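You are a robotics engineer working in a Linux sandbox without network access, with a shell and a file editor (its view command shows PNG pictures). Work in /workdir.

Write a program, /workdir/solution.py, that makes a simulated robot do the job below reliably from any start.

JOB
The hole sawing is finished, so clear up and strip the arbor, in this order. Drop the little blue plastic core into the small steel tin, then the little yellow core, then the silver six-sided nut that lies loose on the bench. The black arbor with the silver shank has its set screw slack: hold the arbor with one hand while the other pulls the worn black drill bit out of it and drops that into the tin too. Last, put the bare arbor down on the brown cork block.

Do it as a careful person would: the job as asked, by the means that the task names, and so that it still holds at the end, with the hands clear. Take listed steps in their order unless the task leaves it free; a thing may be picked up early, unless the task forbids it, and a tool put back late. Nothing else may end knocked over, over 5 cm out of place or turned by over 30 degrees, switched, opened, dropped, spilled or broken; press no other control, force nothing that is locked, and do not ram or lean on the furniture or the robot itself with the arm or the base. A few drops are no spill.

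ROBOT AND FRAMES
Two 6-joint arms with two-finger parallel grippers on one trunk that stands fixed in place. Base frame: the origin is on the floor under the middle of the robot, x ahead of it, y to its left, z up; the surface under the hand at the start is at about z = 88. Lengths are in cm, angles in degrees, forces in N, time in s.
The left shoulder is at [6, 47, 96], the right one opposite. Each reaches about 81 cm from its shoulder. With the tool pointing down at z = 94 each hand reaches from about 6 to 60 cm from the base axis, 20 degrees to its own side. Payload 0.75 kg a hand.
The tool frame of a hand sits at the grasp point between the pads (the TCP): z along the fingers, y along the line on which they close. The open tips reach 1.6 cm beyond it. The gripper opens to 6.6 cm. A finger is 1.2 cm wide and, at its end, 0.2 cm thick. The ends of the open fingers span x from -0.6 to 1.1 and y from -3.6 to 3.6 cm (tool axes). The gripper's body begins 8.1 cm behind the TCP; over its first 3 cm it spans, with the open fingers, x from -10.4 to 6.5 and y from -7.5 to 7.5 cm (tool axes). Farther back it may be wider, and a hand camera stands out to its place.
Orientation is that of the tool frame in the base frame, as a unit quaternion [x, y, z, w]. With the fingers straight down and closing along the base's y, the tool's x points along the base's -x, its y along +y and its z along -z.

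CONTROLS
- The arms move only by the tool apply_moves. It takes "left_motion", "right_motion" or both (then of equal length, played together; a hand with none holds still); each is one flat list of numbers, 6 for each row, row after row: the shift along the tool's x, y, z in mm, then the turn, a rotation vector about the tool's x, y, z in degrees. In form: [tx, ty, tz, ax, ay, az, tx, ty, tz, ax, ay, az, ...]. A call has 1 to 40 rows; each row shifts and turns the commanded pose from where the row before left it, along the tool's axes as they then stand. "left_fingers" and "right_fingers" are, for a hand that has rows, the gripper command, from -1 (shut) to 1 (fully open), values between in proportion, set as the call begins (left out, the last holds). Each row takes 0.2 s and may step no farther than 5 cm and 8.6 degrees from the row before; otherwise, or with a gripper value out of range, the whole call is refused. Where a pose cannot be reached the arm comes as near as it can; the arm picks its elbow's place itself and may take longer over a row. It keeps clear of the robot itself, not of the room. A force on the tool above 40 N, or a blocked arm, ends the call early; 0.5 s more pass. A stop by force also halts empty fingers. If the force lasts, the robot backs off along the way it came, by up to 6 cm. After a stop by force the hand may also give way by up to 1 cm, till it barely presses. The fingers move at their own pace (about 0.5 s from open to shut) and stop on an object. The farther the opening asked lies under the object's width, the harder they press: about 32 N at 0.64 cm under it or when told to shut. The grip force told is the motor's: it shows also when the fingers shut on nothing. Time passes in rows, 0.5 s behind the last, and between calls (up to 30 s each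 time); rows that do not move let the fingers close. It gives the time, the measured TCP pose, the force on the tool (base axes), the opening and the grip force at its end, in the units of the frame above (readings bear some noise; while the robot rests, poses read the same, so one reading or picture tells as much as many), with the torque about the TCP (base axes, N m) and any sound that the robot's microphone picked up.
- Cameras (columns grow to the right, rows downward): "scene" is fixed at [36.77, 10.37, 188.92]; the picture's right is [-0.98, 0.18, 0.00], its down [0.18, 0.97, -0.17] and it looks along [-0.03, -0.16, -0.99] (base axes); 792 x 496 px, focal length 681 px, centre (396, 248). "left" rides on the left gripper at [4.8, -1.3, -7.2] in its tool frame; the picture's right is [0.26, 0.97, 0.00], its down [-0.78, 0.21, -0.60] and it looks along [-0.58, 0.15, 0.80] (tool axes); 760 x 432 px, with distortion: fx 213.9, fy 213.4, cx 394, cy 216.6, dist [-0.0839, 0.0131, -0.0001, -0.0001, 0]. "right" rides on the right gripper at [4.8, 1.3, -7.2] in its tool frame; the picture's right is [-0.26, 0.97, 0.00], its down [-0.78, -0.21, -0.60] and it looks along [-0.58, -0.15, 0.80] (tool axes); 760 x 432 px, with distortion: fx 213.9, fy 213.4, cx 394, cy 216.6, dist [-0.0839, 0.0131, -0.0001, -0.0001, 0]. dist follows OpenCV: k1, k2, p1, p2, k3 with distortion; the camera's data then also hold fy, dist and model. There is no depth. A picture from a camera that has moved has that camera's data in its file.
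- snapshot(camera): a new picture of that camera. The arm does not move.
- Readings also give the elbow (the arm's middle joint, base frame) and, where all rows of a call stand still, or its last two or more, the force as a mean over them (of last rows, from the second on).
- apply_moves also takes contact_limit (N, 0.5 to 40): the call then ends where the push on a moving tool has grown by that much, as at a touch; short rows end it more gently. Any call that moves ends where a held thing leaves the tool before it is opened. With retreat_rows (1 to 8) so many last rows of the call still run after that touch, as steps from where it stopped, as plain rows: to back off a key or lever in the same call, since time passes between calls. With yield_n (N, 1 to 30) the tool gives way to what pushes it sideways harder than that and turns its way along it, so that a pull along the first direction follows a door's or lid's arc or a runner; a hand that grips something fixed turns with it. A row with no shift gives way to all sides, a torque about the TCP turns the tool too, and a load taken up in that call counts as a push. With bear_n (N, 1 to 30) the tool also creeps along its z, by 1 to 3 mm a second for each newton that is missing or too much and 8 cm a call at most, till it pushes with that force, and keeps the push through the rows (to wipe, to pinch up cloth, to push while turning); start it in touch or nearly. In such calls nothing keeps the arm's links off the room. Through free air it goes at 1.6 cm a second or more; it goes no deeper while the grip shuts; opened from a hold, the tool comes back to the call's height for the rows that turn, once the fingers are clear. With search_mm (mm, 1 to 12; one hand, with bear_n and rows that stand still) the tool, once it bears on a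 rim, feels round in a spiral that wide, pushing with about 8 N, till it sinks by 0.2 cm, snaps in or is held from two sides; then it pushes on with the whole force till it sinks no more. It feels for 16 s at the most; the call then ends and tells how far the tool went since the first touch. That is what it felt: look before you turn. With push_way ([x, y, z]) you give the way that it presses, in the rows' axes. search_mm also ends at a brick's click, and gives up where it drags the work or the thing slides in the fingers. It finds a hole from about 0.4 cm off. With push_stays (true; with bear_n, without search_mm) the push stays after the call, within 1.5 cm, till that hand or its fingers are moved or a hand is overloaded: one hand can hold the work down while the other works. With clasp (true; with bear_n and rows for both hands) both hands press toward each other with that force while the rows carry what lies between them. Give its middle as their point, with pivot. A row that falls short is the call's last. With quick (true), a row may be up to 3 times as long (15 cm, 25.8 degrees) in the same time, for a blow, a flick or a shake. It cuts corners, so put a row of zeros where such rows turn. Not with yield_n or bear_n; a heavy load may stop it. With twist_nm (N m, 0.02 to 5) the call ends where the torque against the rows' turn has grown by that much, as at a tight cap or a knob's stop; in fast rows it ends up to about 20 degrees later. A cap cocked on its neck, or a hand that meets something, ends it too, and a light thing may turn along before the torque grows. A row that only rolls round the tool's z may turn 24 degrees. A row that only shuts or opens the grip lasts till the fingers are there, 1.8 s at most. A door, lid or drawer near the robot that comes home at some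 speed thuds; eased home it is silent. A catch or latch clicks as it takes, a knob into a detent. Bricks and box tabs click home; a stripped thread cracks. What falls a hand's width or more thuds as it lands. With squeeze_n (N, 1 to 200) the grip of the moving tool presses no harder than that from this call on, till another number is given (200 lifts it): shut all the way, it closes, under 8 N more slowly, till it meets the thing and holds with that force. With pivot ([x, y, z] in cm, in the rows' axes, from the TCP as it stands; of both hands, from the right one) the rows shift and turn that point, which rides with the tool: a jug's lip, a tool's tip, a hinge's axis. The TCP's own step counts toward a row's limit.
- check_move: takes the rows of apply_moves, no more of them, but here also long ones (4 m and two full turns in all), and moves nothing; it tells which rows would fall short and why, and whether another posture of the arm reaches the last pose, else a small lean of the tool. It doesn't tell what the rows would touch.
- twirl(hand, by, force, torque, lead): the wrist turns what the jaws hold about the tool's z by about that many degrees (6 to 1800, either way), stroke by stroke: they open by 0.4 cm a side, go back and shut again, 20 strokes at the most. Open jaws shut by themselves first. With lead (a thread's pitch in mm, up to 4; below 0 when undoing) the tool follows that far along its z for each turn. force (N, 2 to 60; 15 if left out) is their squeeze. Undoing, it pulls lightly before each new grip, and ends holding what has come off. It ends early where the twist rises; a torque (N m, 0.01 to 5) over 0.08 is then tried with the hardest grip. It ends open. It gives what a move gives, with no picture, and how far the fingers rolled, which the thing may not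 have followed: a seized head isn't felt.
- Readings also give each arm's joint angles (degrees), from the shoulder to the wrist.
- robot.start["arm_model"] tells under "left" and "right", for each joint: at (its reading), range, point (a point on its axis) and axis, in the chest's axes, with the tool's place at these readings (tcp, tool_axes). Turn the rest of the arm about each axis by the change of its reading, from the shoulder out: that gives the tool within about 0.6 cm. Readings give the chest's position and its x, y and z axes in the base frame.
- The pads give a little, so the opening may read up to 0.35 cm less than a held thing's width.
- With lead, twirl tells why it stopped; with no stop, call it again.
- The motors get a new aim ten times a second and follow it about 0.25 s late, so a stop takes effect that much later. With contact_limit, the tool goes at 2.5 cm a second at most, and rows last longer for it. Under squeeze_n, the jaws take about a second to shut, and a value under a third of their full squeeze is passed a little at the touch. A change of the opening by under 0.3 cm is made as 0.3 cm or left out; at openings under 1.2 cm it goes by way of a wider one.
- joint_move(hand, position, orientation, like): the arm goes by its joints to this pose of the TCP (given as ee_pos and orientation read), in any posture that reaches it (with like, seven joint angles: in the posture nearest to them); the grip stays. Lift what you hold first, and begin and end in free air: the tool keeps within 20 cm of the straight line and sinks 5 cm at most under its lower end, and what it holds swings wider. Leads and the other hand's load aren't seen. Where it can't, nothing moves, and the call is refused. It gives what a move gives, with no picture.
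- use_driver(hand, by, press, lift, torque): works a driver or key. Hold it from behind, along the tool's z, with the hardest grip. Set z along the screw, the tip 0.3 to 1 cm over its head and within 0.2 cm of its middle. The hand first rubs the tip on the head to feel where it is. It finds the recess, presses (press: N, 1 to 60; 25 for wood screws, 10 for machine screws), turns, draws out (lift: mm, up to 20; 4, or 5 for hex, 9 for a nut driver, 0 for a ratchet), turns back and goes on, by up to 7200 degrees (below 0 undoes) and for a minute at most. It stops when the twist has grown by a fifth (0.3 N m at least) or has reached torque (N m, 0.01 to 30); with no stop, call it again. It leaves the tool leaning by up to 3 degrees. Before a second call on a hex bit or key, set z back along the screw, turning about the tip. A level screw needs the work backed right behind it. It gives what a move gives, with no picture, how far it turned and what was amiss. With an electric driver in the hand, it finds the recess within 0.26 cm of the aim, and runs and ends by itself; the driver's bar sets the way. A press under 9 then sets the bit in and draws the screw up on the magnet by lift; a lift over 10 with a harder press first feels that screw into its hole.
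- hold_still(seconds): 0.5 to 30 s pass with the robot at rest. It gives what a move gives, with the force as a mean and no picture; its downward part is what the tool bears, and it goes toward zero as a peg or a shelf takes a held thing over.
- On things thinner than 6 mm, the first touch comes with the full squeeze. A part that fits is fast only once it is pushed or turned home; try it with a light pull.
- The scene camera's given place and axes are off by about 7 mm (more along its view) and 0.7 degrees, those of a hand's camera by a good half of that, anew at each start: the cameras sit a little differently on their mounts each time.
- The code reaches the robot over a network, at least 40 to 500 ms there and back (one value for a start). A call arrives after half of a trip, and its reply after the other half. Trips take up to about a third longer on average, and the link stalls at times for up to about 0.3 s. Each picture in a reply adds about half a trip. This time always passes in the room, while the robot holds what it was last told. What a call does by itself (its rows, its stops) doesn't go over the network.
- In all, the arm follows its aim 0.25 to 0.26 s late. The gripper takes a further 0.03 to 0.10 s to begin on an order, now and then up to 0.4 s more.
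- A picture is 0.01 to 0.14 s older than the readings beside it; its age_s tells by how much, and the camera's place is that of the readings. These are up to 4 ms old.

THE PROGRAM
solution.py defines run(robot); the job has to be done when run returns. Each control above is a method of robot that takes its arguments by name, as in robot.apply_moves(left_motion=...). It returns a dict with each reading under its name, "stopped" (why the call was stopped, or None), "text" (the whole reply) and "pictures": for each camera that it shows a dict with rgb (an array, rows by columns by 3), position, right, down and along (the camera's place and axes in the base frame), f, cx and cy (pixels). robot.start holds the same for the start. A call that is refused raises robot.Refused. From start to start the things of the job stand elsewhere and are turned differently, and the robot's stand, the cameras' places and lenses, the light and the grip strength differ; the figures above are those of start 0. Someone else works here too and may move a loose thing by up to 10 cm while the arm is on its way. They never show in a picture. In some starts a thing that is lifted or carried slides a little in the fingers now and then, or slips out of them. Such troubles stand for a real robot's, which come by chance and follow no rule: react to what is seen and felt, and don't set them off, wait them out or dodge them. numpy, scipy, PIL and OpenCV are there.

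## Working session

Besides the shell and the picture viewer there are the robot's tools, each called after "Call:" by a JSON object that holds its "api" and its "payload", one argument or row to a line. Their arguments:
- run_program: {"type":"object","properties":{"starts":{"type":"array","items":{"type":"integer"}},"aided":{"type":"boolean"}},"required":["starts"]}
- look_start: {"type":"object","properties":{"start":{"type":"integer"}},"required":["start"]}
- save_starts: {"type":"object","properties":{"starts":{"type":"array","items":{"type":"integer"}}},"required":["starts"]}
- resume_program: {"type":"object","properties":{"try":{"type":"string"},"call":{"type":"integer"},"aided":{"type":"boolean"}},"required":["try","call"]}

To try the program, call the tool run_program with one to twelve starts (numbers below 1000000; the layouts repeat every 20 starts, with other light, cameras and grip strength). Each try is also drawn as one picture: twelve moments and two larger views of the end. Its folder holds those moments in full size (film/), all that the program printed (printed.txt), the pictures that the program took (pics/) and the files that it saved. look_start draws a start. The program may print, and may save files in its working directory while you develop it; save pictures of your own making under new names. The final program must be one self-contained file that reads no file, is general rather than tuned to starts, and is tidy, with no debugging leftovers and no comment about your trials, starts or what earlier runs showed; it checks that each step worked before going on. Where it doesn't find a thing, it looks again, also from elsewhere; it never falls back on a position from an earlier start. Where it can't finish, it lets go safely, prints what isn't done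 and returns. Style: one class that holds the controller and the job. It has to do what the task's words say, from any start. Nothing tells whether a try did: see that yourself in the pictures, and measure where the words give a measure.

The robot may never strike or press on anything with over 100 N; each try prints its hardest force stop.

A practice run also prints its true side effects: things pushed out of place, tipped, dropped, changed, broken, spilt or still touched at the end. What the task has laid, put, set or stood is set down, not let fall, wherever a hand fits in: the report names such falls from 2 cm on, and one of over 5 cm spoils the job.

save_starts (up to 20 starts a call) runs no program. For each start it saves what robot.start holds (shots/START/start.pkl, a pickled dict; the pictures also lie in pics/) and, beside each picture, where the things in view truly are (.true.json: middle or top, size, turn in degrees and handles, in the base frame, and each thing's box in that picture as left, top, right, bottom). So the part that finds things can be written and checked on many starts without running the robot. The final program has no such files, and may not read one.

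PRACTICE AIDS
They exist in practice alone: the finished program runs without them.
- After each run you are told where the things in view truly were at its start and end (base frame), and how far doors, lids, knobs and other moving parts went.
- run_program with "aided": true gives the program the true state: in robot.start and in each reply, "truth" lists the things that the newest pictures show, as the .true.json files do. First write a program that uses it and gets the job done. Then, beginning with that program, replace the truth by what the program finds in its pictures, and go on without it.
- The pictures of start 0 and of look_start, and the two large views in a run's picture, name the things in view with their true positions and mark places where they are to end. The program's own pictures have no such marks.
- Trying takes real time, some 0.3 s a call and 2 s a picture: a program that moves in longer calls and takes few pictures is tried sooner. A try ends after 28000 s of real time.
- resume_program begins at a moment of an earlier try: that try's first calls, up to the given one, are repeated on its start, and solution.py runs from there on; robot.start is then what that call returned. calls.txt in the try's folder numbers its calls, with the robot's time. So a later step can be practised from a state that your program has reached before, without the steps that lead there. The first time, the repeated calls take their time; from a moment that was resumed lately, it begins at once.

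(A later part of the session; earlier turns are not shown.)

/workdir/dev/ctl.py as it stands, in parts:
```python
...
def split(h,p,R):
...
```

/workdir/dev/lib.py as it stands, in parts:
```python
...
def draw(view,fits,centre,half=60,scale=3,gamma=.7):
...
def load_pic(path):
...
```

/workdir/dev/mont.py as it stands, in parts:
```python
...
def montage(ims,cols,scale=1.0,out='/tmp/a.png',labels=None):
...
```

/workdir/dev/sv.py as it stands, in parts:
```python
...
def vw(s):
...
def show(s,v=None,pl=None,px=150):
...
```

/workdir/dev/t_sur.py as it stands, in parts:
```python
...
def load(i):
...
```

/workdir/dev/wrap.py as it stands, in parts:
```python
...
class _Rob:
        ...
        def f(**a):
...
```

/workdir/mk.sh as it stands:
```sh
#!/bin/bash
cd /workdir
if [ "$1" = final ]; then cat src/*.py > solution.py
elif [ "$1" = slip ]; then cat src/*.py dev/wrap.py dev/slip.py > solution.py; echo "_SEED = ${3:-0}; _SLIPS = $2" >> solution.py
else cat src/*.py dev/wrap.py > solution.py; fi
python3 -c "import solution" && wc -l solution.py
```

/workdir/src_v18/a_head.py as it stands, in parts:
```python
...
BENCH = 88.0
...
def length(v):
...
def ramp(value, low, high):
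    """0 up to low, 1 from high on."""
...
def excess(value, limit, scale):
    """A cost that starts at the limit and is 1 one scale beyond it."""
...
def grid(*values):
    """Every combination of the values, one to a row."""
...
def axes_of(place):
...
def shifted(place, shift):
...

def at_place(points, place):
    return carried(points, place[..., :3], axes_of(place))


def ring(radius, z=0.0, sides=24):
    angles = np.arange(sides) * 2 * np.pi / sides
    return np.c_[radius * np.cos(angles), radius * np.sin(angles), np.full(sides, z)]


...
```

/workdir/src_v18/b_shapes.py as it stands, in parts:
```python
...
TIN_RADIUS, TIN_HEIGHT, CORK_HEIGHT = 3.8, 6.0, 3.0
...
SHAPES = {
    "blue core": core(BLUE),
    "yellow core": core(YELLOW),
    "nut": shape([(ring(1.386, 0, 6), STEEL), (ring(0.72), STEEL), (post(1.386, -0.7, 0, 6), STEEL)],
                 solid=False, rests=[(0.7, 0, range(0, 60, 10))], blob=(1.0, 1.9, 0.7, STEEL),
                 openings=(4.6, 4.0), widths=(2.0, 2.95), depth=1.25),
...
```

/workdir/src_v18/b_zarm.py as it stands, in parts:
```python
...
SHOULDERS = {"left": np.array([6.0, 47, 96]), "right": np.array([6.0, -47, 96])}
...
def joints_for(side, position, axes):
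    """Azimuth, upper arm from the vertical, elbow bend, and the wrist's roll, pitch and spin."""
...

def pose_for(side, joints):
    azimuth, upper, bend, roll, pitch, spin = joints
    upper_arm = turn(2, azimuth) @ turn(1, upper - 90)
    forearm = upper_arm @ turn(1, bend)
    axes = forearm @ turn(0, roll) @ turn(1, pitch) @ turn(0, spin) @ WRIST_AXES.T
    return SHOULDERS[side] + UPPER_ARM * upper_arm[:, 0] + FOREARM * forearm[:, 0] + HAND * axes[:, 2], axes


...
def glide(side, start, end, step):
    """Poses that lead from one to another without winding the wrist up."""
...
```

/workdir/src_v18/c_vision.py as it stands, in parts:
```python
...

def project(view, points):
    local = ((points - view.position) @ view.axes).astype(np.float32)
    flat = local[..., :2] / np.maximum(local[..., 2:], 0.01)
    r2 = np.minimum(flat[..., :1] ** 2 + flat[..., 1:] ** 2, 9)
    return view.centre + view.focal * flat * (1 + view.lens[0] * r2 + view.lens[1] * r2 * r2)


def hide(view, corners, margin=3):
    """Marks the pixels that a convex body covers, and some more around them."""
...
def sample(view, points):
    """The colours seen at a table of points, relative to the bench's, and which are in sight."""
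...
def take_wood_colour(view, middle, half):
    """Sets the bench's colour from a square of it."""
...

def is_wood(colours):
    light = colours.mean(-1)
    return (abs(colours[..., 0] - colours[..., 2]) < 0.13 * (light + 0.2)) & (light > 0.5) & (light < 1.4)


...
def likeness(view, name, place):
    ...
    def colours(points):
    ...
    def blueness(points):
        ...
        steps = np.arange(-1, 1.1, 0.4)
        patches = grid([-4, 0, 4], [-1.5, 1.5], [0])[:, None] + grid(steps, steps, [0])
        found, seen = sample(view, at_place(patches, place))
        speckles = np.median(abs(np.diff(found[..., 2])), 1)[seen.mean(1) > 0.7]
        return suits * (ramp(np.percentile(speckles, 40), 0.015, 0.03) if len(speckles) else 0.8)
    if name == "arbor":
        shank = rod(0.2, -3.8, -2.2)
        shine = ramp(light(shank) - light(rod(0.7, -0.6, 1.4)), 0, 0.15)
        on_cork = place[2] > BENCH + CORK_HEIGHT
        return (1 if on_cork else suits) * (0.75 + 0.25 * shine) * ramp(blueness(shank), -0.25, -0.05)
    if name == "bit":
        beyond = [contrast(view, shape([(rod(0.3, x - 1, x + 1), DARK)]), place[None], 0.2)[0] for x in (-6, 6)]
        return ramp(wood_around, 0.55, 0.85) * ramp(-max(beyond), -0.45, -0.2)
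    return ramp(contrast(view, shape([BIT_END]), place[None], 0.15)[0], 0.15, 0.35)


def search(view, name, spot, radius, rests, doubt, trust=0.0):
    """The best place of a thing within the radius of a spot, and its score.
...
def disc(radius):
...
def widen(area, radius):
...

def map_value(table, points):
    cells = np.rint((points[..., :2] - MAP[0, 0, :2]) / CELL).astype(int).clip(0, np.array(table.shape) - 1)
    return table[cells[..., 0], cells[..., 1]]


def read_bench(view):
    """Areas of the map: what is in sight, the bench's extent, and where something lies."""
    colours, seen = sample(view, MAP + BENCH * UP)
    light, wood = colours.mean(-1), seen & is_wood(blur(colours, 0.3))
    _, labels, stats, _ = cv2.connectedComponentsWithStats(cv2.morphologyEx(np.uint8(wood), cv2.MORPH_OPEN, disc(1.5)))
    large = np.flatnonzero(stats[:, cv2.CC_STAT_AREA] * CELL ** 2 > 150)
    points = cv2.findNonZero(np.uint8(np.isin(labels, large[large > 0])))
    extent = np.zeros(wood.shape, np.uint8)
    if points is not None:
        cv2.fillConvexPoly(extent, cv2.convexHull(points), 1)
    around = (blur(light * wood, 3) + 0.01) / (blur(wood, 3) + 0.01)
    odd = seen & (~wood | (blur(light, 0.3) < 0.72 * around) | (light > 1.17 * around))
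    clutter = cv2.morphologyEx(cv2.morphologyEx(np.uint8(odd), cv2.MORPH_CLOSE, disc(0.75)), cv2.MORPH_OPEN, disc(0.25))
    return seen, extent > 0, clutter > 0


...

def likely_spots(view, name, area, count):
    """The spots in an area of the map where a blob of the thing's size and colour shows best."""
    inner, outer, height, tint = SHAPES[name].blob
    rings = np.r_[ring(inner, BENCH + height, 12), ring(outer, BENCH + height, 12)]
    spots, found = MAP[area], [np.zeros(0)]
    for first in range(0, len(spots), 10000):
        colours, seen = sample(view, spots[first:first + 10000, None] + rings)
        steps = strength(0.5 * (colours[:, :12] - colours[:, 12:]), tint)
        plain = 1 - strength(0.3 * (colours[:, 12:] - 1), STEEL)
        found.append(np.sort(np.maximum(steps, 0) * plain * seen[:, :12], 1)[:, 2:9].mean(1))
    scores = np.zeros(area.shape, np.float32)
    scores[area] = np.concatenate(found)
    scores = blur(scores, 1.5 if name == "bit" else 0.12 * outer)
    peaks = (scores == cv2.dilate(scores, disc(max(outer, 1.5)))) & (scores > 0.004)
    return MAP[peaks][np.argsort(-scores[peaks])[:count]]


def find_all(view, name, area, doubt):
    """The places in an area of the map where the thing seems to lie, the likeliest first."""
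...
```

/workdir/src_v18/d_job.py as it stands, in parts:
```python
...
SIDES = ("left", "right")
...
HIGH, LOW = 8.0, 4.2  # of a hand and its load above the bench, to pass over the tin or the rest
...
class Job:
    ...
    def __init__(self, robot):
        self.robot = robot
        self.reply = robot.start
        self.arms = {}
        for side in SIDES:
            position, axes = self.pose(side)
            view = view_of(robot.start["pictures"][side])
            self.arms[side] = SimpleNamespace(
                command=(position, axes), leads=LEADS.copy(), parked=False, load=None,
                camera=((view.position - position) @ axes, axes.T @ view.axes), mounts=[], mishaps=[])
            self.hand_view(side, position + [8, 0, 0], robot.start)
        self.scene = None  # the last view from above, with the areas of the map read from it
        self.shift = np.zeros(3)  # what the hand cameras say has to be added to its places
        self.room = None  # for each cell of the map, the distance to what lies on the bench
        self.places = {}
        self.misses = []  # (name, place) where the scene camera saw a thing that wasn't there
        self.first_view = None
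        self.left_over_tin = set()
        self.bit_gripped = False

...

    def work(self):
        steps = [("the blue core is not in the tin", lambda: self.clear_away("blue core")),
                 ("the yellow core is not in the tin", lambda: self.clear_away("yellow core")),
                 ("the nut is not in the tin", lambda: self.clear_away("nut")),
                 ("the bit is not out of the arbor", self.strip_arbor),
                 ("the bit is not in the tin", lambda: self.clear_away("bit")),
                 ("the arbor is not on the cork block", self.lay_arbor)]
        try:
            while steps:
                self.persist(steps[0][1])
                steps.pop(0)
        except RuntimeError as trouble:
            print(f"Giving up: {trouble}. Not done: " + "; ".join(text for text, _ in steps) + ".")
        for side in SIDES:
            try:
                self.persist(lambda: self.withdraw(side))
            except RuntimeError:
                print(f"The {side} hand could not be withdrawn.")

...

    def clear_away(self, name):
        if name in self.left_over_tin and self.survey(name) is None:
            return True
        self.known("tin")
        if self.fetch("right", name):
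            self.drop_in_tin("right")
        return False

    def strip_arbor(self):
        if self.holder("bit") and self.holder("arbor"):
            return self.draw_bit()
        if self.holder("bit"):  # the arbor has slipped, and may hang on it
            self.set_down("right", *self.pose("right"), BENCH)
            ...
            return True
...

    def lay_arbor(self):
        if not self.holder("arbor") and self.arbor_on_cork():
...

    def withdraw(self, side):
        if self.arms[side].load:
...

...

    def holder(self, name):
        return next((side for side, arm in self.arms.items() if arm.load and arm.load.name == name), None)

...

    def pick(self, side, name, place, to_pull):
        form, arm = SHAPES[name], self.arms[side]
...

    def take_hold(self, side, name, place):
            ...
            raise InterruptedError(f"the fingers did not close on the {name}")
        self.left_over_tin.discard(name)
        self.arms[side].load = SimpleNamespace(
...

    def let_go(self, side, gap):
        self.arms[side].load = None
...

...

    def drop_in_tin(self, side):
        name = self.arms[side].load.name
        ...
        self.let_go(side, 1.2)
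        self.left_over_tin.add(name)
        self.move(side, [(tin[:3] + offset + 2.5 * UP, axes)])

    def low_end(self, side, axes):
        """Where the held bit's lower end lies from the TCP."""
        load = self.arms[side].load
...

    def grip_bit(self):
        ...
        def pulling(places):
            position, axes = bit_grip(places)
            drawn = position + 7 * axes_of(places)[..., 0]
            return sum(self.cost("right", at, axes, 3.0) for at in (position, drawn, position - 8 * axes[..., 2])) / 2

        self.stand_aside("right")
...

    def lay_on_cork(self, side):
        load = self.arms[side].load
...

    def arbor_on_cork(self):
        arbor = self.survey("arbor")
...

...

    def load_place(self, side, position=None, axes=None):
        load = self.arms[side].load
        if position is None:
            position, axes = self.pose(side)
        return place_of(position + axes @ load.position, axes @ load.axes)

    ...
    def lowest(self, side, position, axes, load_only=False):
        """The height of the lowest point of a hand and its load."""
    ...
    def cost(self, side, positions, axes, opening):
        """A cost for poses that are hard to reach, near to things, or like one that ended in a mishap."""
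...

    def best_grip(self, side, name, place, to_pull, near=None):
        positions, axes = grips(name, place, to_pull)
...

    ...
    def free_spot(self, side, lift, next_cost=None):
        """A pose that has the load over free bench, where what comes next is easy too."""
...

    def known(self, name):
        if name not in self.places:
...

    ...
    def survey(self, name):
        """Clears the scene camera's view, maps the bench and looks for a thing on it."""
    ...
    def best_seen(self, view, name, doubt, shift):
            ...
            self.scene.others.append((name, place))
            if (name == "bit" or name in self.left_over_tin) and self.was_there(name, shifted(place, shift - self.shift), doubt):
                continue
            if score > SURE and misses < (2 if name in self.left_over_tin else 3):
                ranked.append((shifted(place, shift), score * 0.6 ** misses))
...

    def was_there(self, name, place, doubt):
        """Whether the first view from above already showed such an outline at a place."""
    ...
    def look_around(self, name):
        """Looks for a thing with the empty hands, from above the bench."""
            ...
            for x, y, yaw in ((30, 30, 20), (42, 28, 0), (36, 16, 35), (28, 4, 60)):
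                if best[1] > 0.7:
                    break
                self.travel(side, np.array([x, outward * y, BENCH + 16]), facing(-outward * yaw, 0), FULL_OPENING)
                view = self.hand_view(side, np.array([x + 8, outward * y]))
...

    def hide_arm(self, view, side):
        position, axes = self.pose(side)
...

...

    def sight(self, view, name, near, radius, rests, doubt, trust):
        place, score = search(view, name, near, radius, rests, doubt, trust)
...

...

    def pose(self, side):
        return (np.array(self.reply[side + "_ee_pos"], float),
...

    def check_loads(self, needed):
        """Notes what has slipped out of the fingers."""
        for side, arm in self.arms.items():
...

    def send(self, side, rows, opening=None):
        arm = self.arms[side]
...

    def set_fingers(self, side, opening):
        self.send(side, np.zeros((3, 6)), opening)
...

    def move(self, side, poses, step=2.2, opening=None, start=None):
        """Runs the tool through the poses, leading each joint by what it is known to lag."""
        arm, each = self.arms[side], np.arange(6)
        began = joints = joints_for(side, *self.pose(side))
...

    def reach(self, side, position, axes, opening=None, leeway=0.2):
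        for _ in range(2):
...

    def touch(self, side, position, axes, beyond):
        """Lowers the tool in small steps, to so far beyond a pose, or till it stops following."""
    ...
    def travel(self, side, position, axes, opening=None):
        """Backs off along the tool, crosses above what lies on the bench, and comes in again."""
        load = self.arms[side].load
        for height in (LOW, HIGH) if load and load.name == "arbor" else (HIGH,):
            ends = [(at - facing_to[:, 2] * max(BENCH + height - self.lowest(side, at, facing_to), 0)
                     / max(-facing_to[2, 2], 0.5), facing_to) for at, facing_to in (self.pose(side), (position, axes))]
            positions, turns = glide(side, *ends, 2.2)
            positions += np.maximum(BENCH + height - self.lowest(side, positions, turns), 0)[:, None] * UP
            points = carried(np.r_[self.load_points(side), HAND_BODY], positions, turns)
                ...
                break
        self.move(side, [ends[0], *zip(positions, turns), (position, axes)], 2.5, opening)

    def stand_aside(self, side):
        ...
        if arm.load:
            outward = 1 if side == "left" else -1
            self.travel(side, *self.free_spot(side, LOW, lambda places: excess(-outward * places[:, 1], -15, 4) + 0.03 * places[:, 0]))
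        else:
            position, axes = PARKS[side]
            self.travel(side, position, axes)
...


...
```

```bash
cd /workdir/dev && export OMP_NUM_THREADS=1 && cat > t_m.py <<'E'
from t_sur import *
O=pickle.load(open('/tmp/O.pkl','rb'));ims=[];L=[]
for n in ('arbor','cork block'):
    hands={'cork block':['left']}.get(n,SIDES);m=[];F=[]
    for i in range(60):
        a=[(o[5]*(1-ramp(min(length(o[4][:3]-SHOULDERS[h]) for h in hands),70.5,76)),o[3],o[4]) for o in O if o[0]==i and o[1]==n]
        t=max([x[0] for x in a if x[1]]);f=max([x for x in a if not x[1]],key=lambda x:x[0],default=(0,0,0));m.append((round(float(t-f[0]),2),i));F.append((f[0],i,f[2]))
    print(n,sorted(m)[:8])
    for sc,i,pl in sorted(F,key=lambda x:-x[0])[:12]:
        v,T=load(i);ims.append(draw(v,[(SHAPES[n],pl)],pl,50,2));L.append(f'{i} {sc:.2f}')
montage(ims,6,labels=L)
E
python3 t_m.py
```

```text
arbor [(0.13, 49), (0.16, 1), (0.16, 37), (0.17, 32), (0.18, 47), (0.18, 56), (0.2, 8), (0.2, 34)]
cork block [(0.28, 39), (0.35, 41), (0.35, 44), (0.42, 34), (0.46, 15), (0.47, 37), (0.49, 16), (0.51, 25)]
```

View /tmp/a.png

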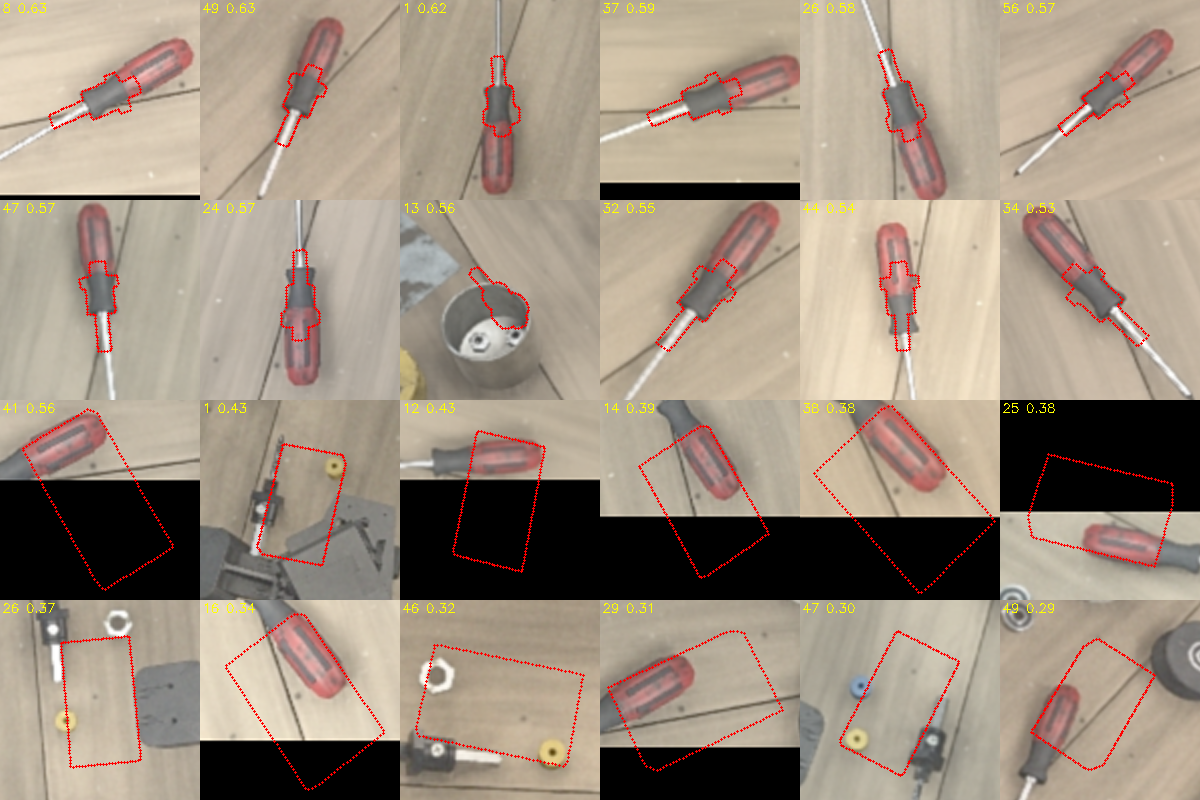

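```bash
cd /workdir/dev && export OMP_NUM_THREADS=1 && cat > t_m2.py <<'E'
from t_sur import *
from sv import vw
O=pickle.load(open('/tmp/O.pkl','rb'))
def met(v,pl):
    def w(p):
        c,s=sample(v,at_place(p,pl)[None]);c=c[s] if s.any() else c[0]
        return is_wood(c+0.02).mean()
    return w(grid(np.arange(-7,-5.4,.3),[-.1,.1],[0])),w(grid(np.arange(4,5.6,.3),[-.9,.9],[0]))
Tt=[];Ff=[]
V={}
for o in O:
    if o[1]=='arbor' and o[5]>0.4:
        if o[0] not in V: V[o[0]]=load(o[0])[0]
        (Tt if o[3] else Ff).append(np.r_[met(V[o[0]],o[4]),o[5]])
Tt=np.array(Tt);Ff=np.array(Ff)
print('true',np.sort(Tt[:,0])[:8],np.sort(Tt[:,1])[:8],np.sort(Tt[:,:2].mean(1))[:8]);print('false',len(Ff),np.sort(Ff[:,0])[::-1][:20],np.sort(Ff[:,1])[::-1][:20],np.sort(Ff[:,:2].mean(1))[::-1][:20])
H=[]
for d in sorted(glob.glob('/workdir/runs/01[3-8]*')):
    try: S=pickle.load(open(d+'/sights.pkl','rb'))
    except Exception: continue
    for s in S:
        if s['name']=='arbor' and s['score']>0.33: H.append(np.r_[met(vw(s),s['place']),s['radius']])
H=np.array(H);print(len(H),np.sort(H[:,0])[:12],np.sort(H[:,1])[:12],H[np.argsort(H[:,:2].mean(1))[:12]])
E
python3 t_m2.py
```

```text
true [0.08 0.5  0.67 0.75 1.   1.   1.   1.  ] [0.83 1.   1.   1.   1.   1.   1.   1.  ] [0.54 0.75 0.83 0.88 0.92 1.   1.   1.  ]
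false 79 [1. 1. 1. 1. 1. 1. 1. 1. 1. 1. 1. 1. 1. 1. 1. 1. 1. 1. 1. 1.] [1. 1. 1. 1. 1. 1. 1. 1. 1. 1. 1. 1. 1. 1. 1. 1. 1. 1. 1. 1.] [1. 1. 1. 1. 1. 1. 1. 1. 1. 1. 1. 1. 1. 1. 1. 1. 1. 1. 1. 1.]
185 [0.   0.   0.   0.   0.   0.   0.08 0.08 0.17 0.17 0.17 0.25] [0.   0.   0.   0.   0.08 0.08 0.08 0.08 0.08 0.17 0.17 0.17] [[0.08 0.42 1.2 ]
 [0.17 0.33 1.2 ]
 [0.17 0.42 1.2 ]
 [0.   0.67 1.2 ]
 [0.08 0.58 1.2 ]
 [0.   0.75 1.2 ]
 [0.25 0.5  1.2 ]
 [0.83 0.   1.2 ]
 [0.   0.83 1.2 ]
 [0.75 0.08 1.2 ]
 [0.67 0.25 1.2 ]
 [1.   0.   1.2 ]]
```

```bash
cd /workdir/dev && export OMP_NUM_THREADS=1 && cat >> t_m2.py <<'E'
C=H[H[:,2]>2];print('confirm',len(C),np.sort(C[:,1])[:12])
print(Ff[np.argsort(-Ff[:,2])][:45].round(2).tolist())
E
python3 t_m2.py | tail -2
```

```text
confirm 69 [0.75 0.75 0.75 0.75 0.75 0.75 0.83 0.83 0.83 0.83 0.92 0.92]
[[1.0, 1.0, 0.63], [0.0, 0.5, 0.63], [0.42, 0.33, 0.62], [1.0, 1.0, 0.6], [0.5, 0.58, 0.59], [1.0, 1.0, 0.59], [1.0, 1.0, 0.59], [1.0, 1.0, 0.59], [0.08, 0.08, 0.59], [0.5, 0.0, 0.58], [0.5, 0.5, 0.58], [1.0, 0.0, 0.57], [1.0, 0.58, 0.57], [0.5, 0.17, 0.57], [0.0, 0.5, 0.57], [1.0, 1.0, 0.57], [0.5, 0.5, 0.57], [1.0, 1.0, 0.56], [1.0, 0.58, 0.56], [1.0, 1.0, 0.56], [1.0, 1.0, 0.56], [0.5, 0.92, 0.55], [1.0, 0.08, 0.55], [0.5, 0.5, 0.55], [0.0, 0.5, 0.54], [0.5, 0.5, 0.54], [1.0, 0.5, 0.54], [1.0, 1.0, 0.54], [1.0, 1.0, 0.54], [1.0, 0.58, 0.54], [0.42, 1.0, 0.53], [0.0, 0.33, 0.53], [1.0, 1.0, 0.53], [1.0, 1.0, 0.53], [1.0, 0.92, 0.52], [1.0, 0.5, 0.52], [1.0, 0.58, 0.52], [1.0, 0.75, 0.52], [1.0, 1.0, 0.51], [0.5, 0.5, 0.51], [1.0, 0.83, 0.51], [1.0, 1.0, 0.51], [1.0, 0.67, 0.5], [1.0, 0.92, 0.48], [0.0, 1.0, 0.48]]
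```

```bash
cd /workdir && export OMP_NUM_THREADS=1 && python3 - <<'E'
p='src/c_vision.py';s=open(p).read()
old='''        on_cork = place[2] > BENCH + CORK_HEIGHT
        return (1 if on_cork else suits) * (0.75 + 0.25 * shine) * ramp(blueness(shank), -0.25, -0.05)
'''
new='''        no_handle = is_wood(colours(grid(np.arange(4, 5.6, 0.3), [-0.9, 0.9], [0]))).mean()
        suits = 1 if place[2] > BENCH + CORK_HEIGHT else suits * (0.65 + 0.35 * ramp(no_handle, 0.55, 0.75))
        return suits * (0.75 + 0.25 * shine) * ramp(blueness(shank), -0.25, -0.05)
'''
assert old in s;open(p,'w').write(s.replace(old,new))
E
cd dev && cat > t_end.py <<'E'
from lib import *
from multiprocessing import Pool
cv2.setNumThreads(1)
def one(d):
    f=sorted(glob.glob(d+'/pics/*scene.png'),key=lambda x:int(x.split('/')[-1].split('_')[0]))[-1]
    v=load_pic(f);take_wood_colour(v,(48,0),18);seen,ext,cl=read_bench(v)
    r=[(p,s*(1-ramp(length(p[:3]-SHOULDERS['left']),70.5,76))) for p,s in find_all(v,'cork block',widen(ext,1),0.05)]
    if not r: return d,None
    cork,cs=max(r,key=lambda x:x[1])
    rests=[(h+CORK_HEIGHT,p,y) for h,p,y in SHAPES['arbor'].rests]
    pl,sc=search(v,'arbor',cork[:3],4.0,rests,0.05)
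    hide(v,at_place(SHAPES['cork block'].corners,cork),1)
    F=[s*(1-ramp(min(length(p[:3]-SHOULDERS[h]) for h in SIDES),70.5,76)) for p,s in find_all(v,'arbor',widen(ext,1),0.05)]
    return d[-11:],round(float(cs),2),round(float(sc),2),round(float(max(F+[0])),2)
for r in Pool(2).map(one,sorted(glob.glob('/workdir/runs/01[1-8]*'))): print(r)
E
python3 t_end.py
```

```text
multiprocessing.pool.RemoteTraceback: 
"""
Traceback (most recent call last):
  File "/workdir/dev/t_end.py", line 5, in one
    f=sorted(glob.glob(d+'/pics/*scene.png'),key=lambda x:int(x.split('/')[-1].split('_')[0]))[-1]
      ~~~~~~~~~~~~~~~~~~~~~~~~~~~~~~~~~~~~~~~~~~~~~~~~~~~~~~~~~~~~~~~~~~~~~~~~~~~~~~~~~~~~~~~~^^^^
IndexError: list index out of range
"""

The above exception was the direct cause of the following exception:

Traceback (most recent call last):
  File "/workdir/dev/t_end.py", line 15, in <module>
    for r in Pool(2).map(one,sorted(glob.glob('/workdir/runs/01[1-8]*'))): print(r)
             ~~~~~~~~~~~^^^^^^^^^^^^^^^^^^^^^^^^^^^^^^^^^^^^^^^^^^^^^^^^^
IndexError: list index out of range
```

```bash
cd /workdir/dev && export OMP_NUM_THREADS=1 && sed -i "s|sorted(glob.glob('/workdir/runs/01\[1-8\]\*'))|[d for d in sorted(glob.glob('/workdir/runs/01[1-8]*')) if glob.glob(d+'/pics/*scene.png')]|" t_end.py && python3 t_end.py | tr '\n' ' '
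```

```text
('011_start12', 0.96, 0.83, 0.48) ('011_start13', 0.99, 0.88, 0.46) ('011_start14', 0.98, 0.13, 0.63) ('011_start15', 0.78, 0.76, 0.31) ('011_start16', 0.91, 0.69, 0.42) ('011_start18', 0.88, 0.9, 0.45) ('011_start19', 0.92, 0.8, 0.5) ('012_start14', 0.98, 0.71, 0.41) ('012_start21', 0.96, 0.8, 0.35) ('012_start22', 0.84, 0.85, 0.5) ('012_start23', 0.91, 0.68, 0.4) ('012_start31', 0.93, 0.84, 0.42) ('012_start35', 0.92, 0.86, 0.41) ('013_start40', 0.98, 0.87, 0.47) ('013_start41', 0.92, 0.85, 0.48) ('013_start42', 0.99, 0.7, 0.31) ('013_start43', 0.95, 0.9, 0.39) ('013_start44', 0.81, 0.88, 0.5) ('014_start45', 0.82, 0.83, 0.48) ('014_start46', 0.93, 0.71, 0.52) ('014_start47', 0.95, 0.91, 0.43) ('014_start48', 0.97, 0.31, 0.61) ('014_start49', 0.93, 0.88, 0.47) ('014_start50', 0.96, 0.92, 0.52) ('015_start51', 0.99, 0.65, 0.32) ('015_start52', 0.73, 0.43, 0.65) ('015_start53', 0.89, 0.87, 0.46) ('015_start54', 0.95, 0.9, 0.36) ('015_start55', 0.82, 0.0, 0.47) ('015_start57', 0.98, 0.85, 0.47) ('017_start42', 0.99, 0.02, 0.31) ('017_start50', 0.96, 0.92, 0.34) ('017_start52', 0.81, 0.87, 0.49) ('017_start55', 0.68, 0.87, 0.45) ('017_start58', 0.99, 0.68, 0.43) ('018_start24', 0.99, 0.95, 0.53) ('018_start25', 0.9, 0.91, 0.45) ('018_start26', 0.99, 0.69, 0.48) ('018_start27', 0.99, 0.68, 0.45) ('018_start28', 0.96, 0.86, 0.46) ('018_start29', 0.96, 0.88, 0.54) 
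```

```bash
cd /workdir && ./mk.sh final && awk 'length>118{print FILENAME":"FNR": "length}' src/*.py; python3 -m pyflakes solution.py 2>&1 | head; python3 - <<'E'
import ast,re
s=open('/workdir/solution.py').read();t=ast.parse(s)
for n in ast.walk(t):
    if isinstance(n,ast.FunctionDef):
        c=len(re.findall(r'\b'+n.name+r'\b',s))
        if c<2 or not ast.get_docstring(n): print(n.name,c,'doc' if ast.get_docstring(n) else '', n.end_lineno-n.lineno+1, end=' | ')
print()
for n in t.body:
    if isinstance(n,ast.Assign):
        for x in ast.walk(n.targets[0]):
            if isinstance(x,ast.Name) and len(re.findall(r'\b'+x.id+r'\b',s))<2: print('unused',x.id)
E
```

```text
1238 solution.py
src/c_vision.py:268: 119
src/c_vision.py:276: 120
src/d_job.py:447: 129
src/d_job.py:632: 119
src/d_job.py:647: 135
python3.13: No module named pyflakes
length 30  2 | unit 11  2 | wrap 8  2 | axes_of 12  2 | place_of 3  4 | shifted 12  2 | at_place 11  2 | ring 18  3 | core 15  3 | pose_for 2  6 | project 3  5 | is_wood 4  3 | blur 6  2 | disc 6  2 | widen 3  2 | map_value 5  3 | run 1  2 | numbers 4  8 | flat 10  2 | colours 30  3 | light 22  2 | blueness 3  2 | __init__ 1  19 | work 2  18 | clear_away 5  7 | strip_arbor 2  10 | lay_arbor 2  7 | withdraw 3  5 | holder 6  2 | pick 2  21 | let_go 3  3 | drop_in_tin 2  22 | lay_on_cork 2  14 | arbor_on_cork 2  6 | load_place 4  5 | best_grip 3  8 | known 7  4 | hide_arm 2  7 | sight 6  6 | pose 32  3 | send 3  14 | set_fingers 4  3 | reach 12  5 | pulling 2  4 | 
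```

```bash
cd /workdir/dev && export OMP_NUM_THREADS=1 && ls ../runs/018_start24/pics | head -50 | tr '\n' ' '; grep -E "survey|let_go|all tin|drop_in" ../runs/018_start24/dev.txt | cut -c1-120
```

```text
000_left.json 000_left.png 000_right.json 000_right.png 000_scene.json 000_scene.png 007_scene.json 007_scene.png 008_scene.json 008_scene.png 011_right.json 011_right.png 013_right.json 013_right.png 015_right.json 015_right.png 027_right.json 027_right.png 029_right.json 029_right.png 032_right.json 032_right.png 038_scene.json 038_scene.png 039_scene.json 039_scene.png 042_right.json 042_right.png 045_right.json 045_right.png 048_right.json 048_right.png 059_right.json 059_right.png 062_right.json 062_right.png 066_right.json 066_right.png 072_scene.json 072_scene.png 073_scene.json 073_scene.png 076_right.json 076_right.png 079_right.json 079_right.png 083_right.json 083_right.png 096_right.json 096_right.png 0 t=0 survey tin Fmax 0
   5 all tin [('0.97', [57, 32]), ('0.78', [52, -19])] err [ 5.2 50.1 -0. ]
5 t=11 survey blue core Fmax 15
18 t=34 drop_in_tin right Fmax 22
25 t=49 let_go right Fmax 23
27 t=52 survey blue core Fmax 10
30 t=58 survey yellow core Fmax 14
45 t=83 drop_in_tin right Fmax 16
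53 t=93 let_go right Fmax 22
55 t=96 survey yellow core Fmax 9
58 t=102 survey nut Fmax 13
76 t=129 drop_in_tin right Fmax 14
84 t=139 let_go right Fmax 25
86 t=143 survey nut Fmax 14
89 t=149 survey arbor Fmax 15
113 t=193 drop_in_tin right Fmax 18
121 t=208 let_go right Fmax 14
123 t=212 survey bit Fmax 10
137 t=238 let_go left Fmax 9
143 t=245 survey arbor Fmax 10
```

```bash
cd /workdir/dev && export OMP_NUM_THREADS=1 && cat > t_chg.py <<'E'
from lib import *
from multiprocessing import Pool
cv2.setNumThreads(1)
def one(d):
    fs=sorted(glob.glob(d+'/pics/*scene.png'),key=lambda x:int(x.split('/')[-1].split('_')[0]))[1:]
    L=open(d+'/dev.txt').read().split('\n')
    ev=[];drop=0;rel=False
    for l in L:
        w=l.split()
        if len(w)>3 and w[2]=='drop_in_tin': rel=True
        if len(w)>3 and w[2]in('set_down',): rel=False
        if len(w)>3 and w[2]=='let_go' and rel: drop=1;rel=False
        if len(w)>3 and w[2]=='survey': ev.append((drop,w[3]));drop=0
    if len(ev)!=len(fs): return []
    V=[load_pic(f) for f in fs]
    for v in V: take_wood_colour(v,(48,0),18)
    seen,ext,cl=read_bench(V[0])
    tin=max([(p,s*(1-ramp(length(p[:3]-SHOULDERS['right'])-3,70.5,76))) for p,s in find_all(V[0],'tin',widen(ext,1),0.05)],key=lambda x:x[1])[0]
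    st=np.arange(-3.4,3.41,0.2);P=grid(st,st,[0]);P=P[length(P)<3.4]+tin[:3]
    C=[sample(v,P[None])[0][0] for v in V]
    return [(d[-11:],i,ev[i][1],ev[i][0],*[round(float((abs(C[i]-C[i-1]).sum(-1)>t).sum()*.04),2) for t in (.3,.5)]) for i in range(1,len(V))]
R=sum(Pool(2).map(one,[d for d in sorted(glob.glob('/workdir/runs/01[1-8]*')) if glob.glob(d+'/pics/*scene.png')]),[])
a=[r for r in R if r[3]];b=[r for r in R if not r[3]]
print(len(a),sorted(a,key=lambda r:r[4])[:14]);print(len(b),np.percentile([r[4] for r in b],[50,75,90,95]),np.percentile([r[5] for r in b],[50,75,90,95]))
E
python3 t_chg.py
```

```text
158 [('014_start45', 2, 'blue', 1, 0.2, 0.0), ('011_start13', 2, 'blue', 1, 0.64, 0.4), ('012_start14', 6, 'nut', 1, 2.8, 1.48), ('017_start58', 2, 'blue', 1, 2.88, 2.12), ('011_start16', 5, 'yellow', 1, 2.92, 1.88), ('012_start31', 8, 'bit', 1, 3.2, 1.56), ('015_start53', 2, 'blue', 1, 3.28, 3.0), ('015_start52', 7, 'nut', 1, 3.64, 2.16), ('013_start42', 5, 'blue', 1, 4.0, 3.08), ('012_start22', 4, 'yellow', 1, 4.08, 3.8), ('012_start23', 2, 'blue', 1, 4.16, 3.28), ('017_start55', 2, 'blue', 1, 4.4, 4.16), ('013_start40', 10, 'bit', 1, 4.44, 3.68), ('015_start55', 2, 'blue', 1, 4.44, 4.16)]
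421 [0. 0. 0. 0.] [0. 0. 0. 0.]
```

```bash
cd /workdir && python3 - <<'E'
def edit(p, pairs):
    s=open(p).read()
    for a,b in pairs:
        assert s.count(a)==1,(s.count(a),a)
        s=s.replace(a,b)
    open(p,'w').write(s)
def doc(sig,text):
    ind=' '*(len(sig)-len(sig.lstrip())+4)
    return (sig+'\n', sig+'\n'+ind+'"""'+text+'"""\n')

edit('src/a_head.py',[
 doc('def at_place(points, place):','Points of a thing that lies at one or many places.'),
 doc('def ring(radius, z=0.0, sides=24):','Corners of a level polygon.'),
])
edit('src/b_zarm.py',[
 doc('def pose_for(side, joints):','The inverse of joints_for.'),
])
edit('src/c_vision.py',[
 doc('def project(view, points):','The pixels at which points show.'),
 doc('def is_wood(colours):',"Which colours, given relative to the bench's, could be bare bench."),
 doc('def map_value(table, points):','What a table over the map holds under the points.'),
 ('''    _, labels, stats, _ = cv2.connectedComponentsWithStats(cv2.morphologyEx(np.uint8(wood), cv2.MORPH_OPEN, disc(1.5)))
''','''    broad = cv2.morphologyEx(np.uint8(wood), cv2.MORPH_OPEN, disc(1.5))
    _, labels, stats, _ = cv2.connectedComponentsWithStats(broad)
'''),
 ('''    clutter = cv2.morphologyEx(cv2.morphologyEx(np.uint8(odd), cv2.MORPH_CLOSE, disc(0.75)), cv2.MORPH_OPEN, disc(0.25))
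    return seen, extent > 0, clutter > 0
''','''    filled = cv2.morphologyEx(np.uint8(odd), cv2.MORPH_CLOSE, disc(0.75))
    return seen, extent > 0, cv2.morphologyEx(filled, cv2.MORPH_OPEN, disc(0.25)) > 0
'''),
 ('''def likely_spots(view, name, area, count):
''','''def tin_changed(before, after, tin):
    """Whether the inside of the tin differs between two views from above."""
    steps = np.arange(-3.4, 3.41, 0.2)
    mouth = grid(steps, steps, [0])
    mouth = tin[:3] + mouth[length(mouth) < 3.4]
    difference = sample(after, mouth[None])[0] - sample(before, mouth[None])[0]
    return (abs(difference).sum(-1) > 0.3).sum() > 3


def likely_spots(view, name, area, count):
'''),
])
edit('src/d_job.py',[
 ('''        self.first_view = None
        self.left_over_tin = set()
''','''        self.first_view = None
        self.left_over_tin = {}  # for what left the fingers there, the view from above before that
'''),
 ('''        self.places = {}
''','''        self.places = {}  # where each thing was last seen or put
'''),
 doc('    def work(self):','Does the steps in their order, then takes both hands out of the way.'),
 ('''    def clear_away(self, name):
        if name in self.left_over_tin and self.survey(name) is None:
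            return True
''','''    def clear_away(self, name):
        """The step that gets a thing into the tin."""
        if name in self.left_over_tin and self.landed_in_tin(name):
            return True
'''),
 doc('    def strip_arbor(self):','The step that gets the bit out of the arbor.'),
 doc('    def lay_arbor(self):','The step that gets the bare arbor onto the cork.'),
 doc('    def withdraw(self, side):','The step that empties a hand onto free bench and parks it.'),
 doc('    def holder(self, name):','The hand that holds a thing, or None.'),
 doc('    def pick(self, side, name, place, to_pull):','Closes in on a thing, looking at it on the way, grips it and lifts it.'),
 ('self.left_over_tin.discard(name)','self.left_over_tin.pop(name, None)'),
 doc('    def let_go(self, side, gap):','Opens the fingers by the gap, and tells their opening.'),
 doc('    def drop_in_tin(self, side):',"Measures where the tin stands, lowers the load into its mouth and lets go."),
 ('''        self.left_over_tin.add(name)
        self.move(''','''        self.left_over_tin[name] = self.scene.view
        self.move('''),
 ('''                    self.left_over_tin.add(name)
''','''                    self.left_over_tin[name] = self.scene.view
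'''),
 ('''    def low_end(self, side, axes):
''','''    def landed_in_tin(self, name):
        """Checks that a thing is gone from the bench and that the tin holds more than before."""
        if self.survey(name) is not None:
            return False
        if tin_changed(self.left_over_tin[name], self.scene.view, self.known("tin") - np.r_[self.shift, 0, 0, 0]):
            return True
        if self.look_around(name) is None:
            print(f"The {name} is gone from the bench, but the tin's wall hides whether it is inside.")
            return True
        del self.left_over_tin[name]
        return False

    def low_end(self, side, axes):
'''.replace('self.known("tin") - np.r_[self.shift, 0, 0, 0]','shifted(self.known("tin"), -self.shift)')),
 ('''            drawn = position + 7 * axes_of(places)[..., 0]
            return sum(self.cost("right", at, axes, 3.0) for at in (position, drawn, position - 8 * axes[..., 2])) / 2
''','''            way = (position - 8 * axes[..., 2], position, position + 7 * axes_of(places)[..., 0])
            return sum(self.cost("right", at, axes, 3.0) for at in way) / 2
'''),
 doc('    def lay_on_cork(self, side):','Measures where the cork lies and sets the arbor down along its middle.'),
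 doc('    def arbor_on_cork(self):','Checks from above that the arbor lies well within the cork.'),
 ('''    def load_place(self, side, position=None, axes=None):
        load = self.arms[side].load
        if position is None:
            position, axes = self.pose(side)
        return''','''    def load_place(self, side):
        """Where the held thing is now."""
        load = self.arms[side].load
        position, axes = self.pose(side)
        return'''),
 doc('    def best_grip(self, side, name, place, to_pull, near=None):',"The easiest pose that grips a thing; near: tool axes to keep close to."),
 doc('    def known(self, name):','The place of a thing, looked for only if there is none yet.'),
 ('''            if (name == "bit" or name in self.left_over_tin) and self.was_there(name, shifted(place, shift - self.shift), doubt):
                continue
''','''            new_here = name == "bit" or name in self.left_over_tin
            if new_here and self.was_there(name, shifted(place, shift - self.shift), doubt):
                continue
'''),
 ('''                if best[1] > 0.7:
                    break
''','''                if best[1] > 0.7 or self.arms[side].load:
                    break
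'''),
 doc('    def hide_arm(self, view, side):','Marks what an arm covers in a view from above.'),
 doc('    def sight(self, view, name, near, radius, rests, doubt, trust):',"The place of a thing that a hand's view shows near the expected one, or None."),
 doc('    def pose(self, side):',"The tool's pose as last read."),
 ('''        """Notes what has slipped out of the fingers."""''','''        """Notes what has slipped out of the fingers; it is a mishap if the needed hand is empty."""'''),
 doc('    def send(self, side, rows, opening=None):','One call of apply_moves; a stop or a lost load is a mishap.'),
 doc('    def set_fingers(self, side, opening):','Moves only the fingers, and tells their opening.'),
 ('''        """Runs the tool through the poses, leading each joint by what it is known to lag."""''',
  '''        """Runs the tool through the poses, leading each joint by what it is known to lag.
        start: the pose to go on from with the leads as they are, for small steps near a touch."""'''),
 doc('    def reach(self, side, position, axes, opening=None, leeway=0.2):','Goes straight to a pose, and makes up once for what is left.'),
 ('''        for height in (LOW, HIGH) if load and load.name == "arbor" else (HIGH,):
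            ends = [(at - facing_to[:, 2] * max(BENCH + height - self.lowest(side, at, facing_to), 0)
                     / max(-facing_to[2, 2], 0.5), facing_to) for at, facing_to in (self.pose(side), (position, axes))]
            positions, turns = glide(side, *ends, 2.2)
''','''        for height in (LOW, HIGH) if load and load.name == "arbor" else (HIGH,):
            first = self.backed_off(side, *self.pose(side), height)
            positions, turns = glide(side, first, self.backed_off(side, position, axes, height), 2.2)
'''),
 ('''        self.move(side, [ends[0], *zip(positions, turns), (position, axes)], 2.5, opening)
''','''        self.move(side, [first, *zip(positions, turns), (position, axes)], 2.5, opening)

    def backed_off(self, side, position, axes, height):
        """A pose drawn back along the tool till hand and load are so high above the bench."""
        rise = max(BENCH + height - self.lowest(side, position, axes), 0)
        return position - axes[:, 2] * rise / max(-axes[2, 2], 0.5), axes
'''),
 ('''            outward = 1 if side == "left" else -1
            self.travel(side, *self.free_spot(side, LOW, lambda places: excess(-outward * places[:, 1], -15, 4) + 0.03 * places[:, 0]))
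''','''            outward = 1 if side == "left" else -1
            spot = self.free_spot(side, LOW, lambda at: excess(-outward * at[:, 1], -15, 4) + 0.03 * at[:, 0])
            self.travel(side, *spot)
'''),
])
E
awk 'length>116{print FILENAME":"FNR": "length": "$0}' src/*.py; ./mk.sh
```

```text
1363 solution.py
```

```bash
cd /workdir && sed -i "s/but the tin's wall hides whether it is inside\./but can't be seen in the tin./" src/d_job.py && ./mk.sh final && grep -n "can't be seen" solution.py && grep -nE "open\(|pickle|truth|DEV" solution.py
```

```text
1292 solution.py
816:            print(f"The {name} is gone from the bench, but can't be seen in the tin.")
```

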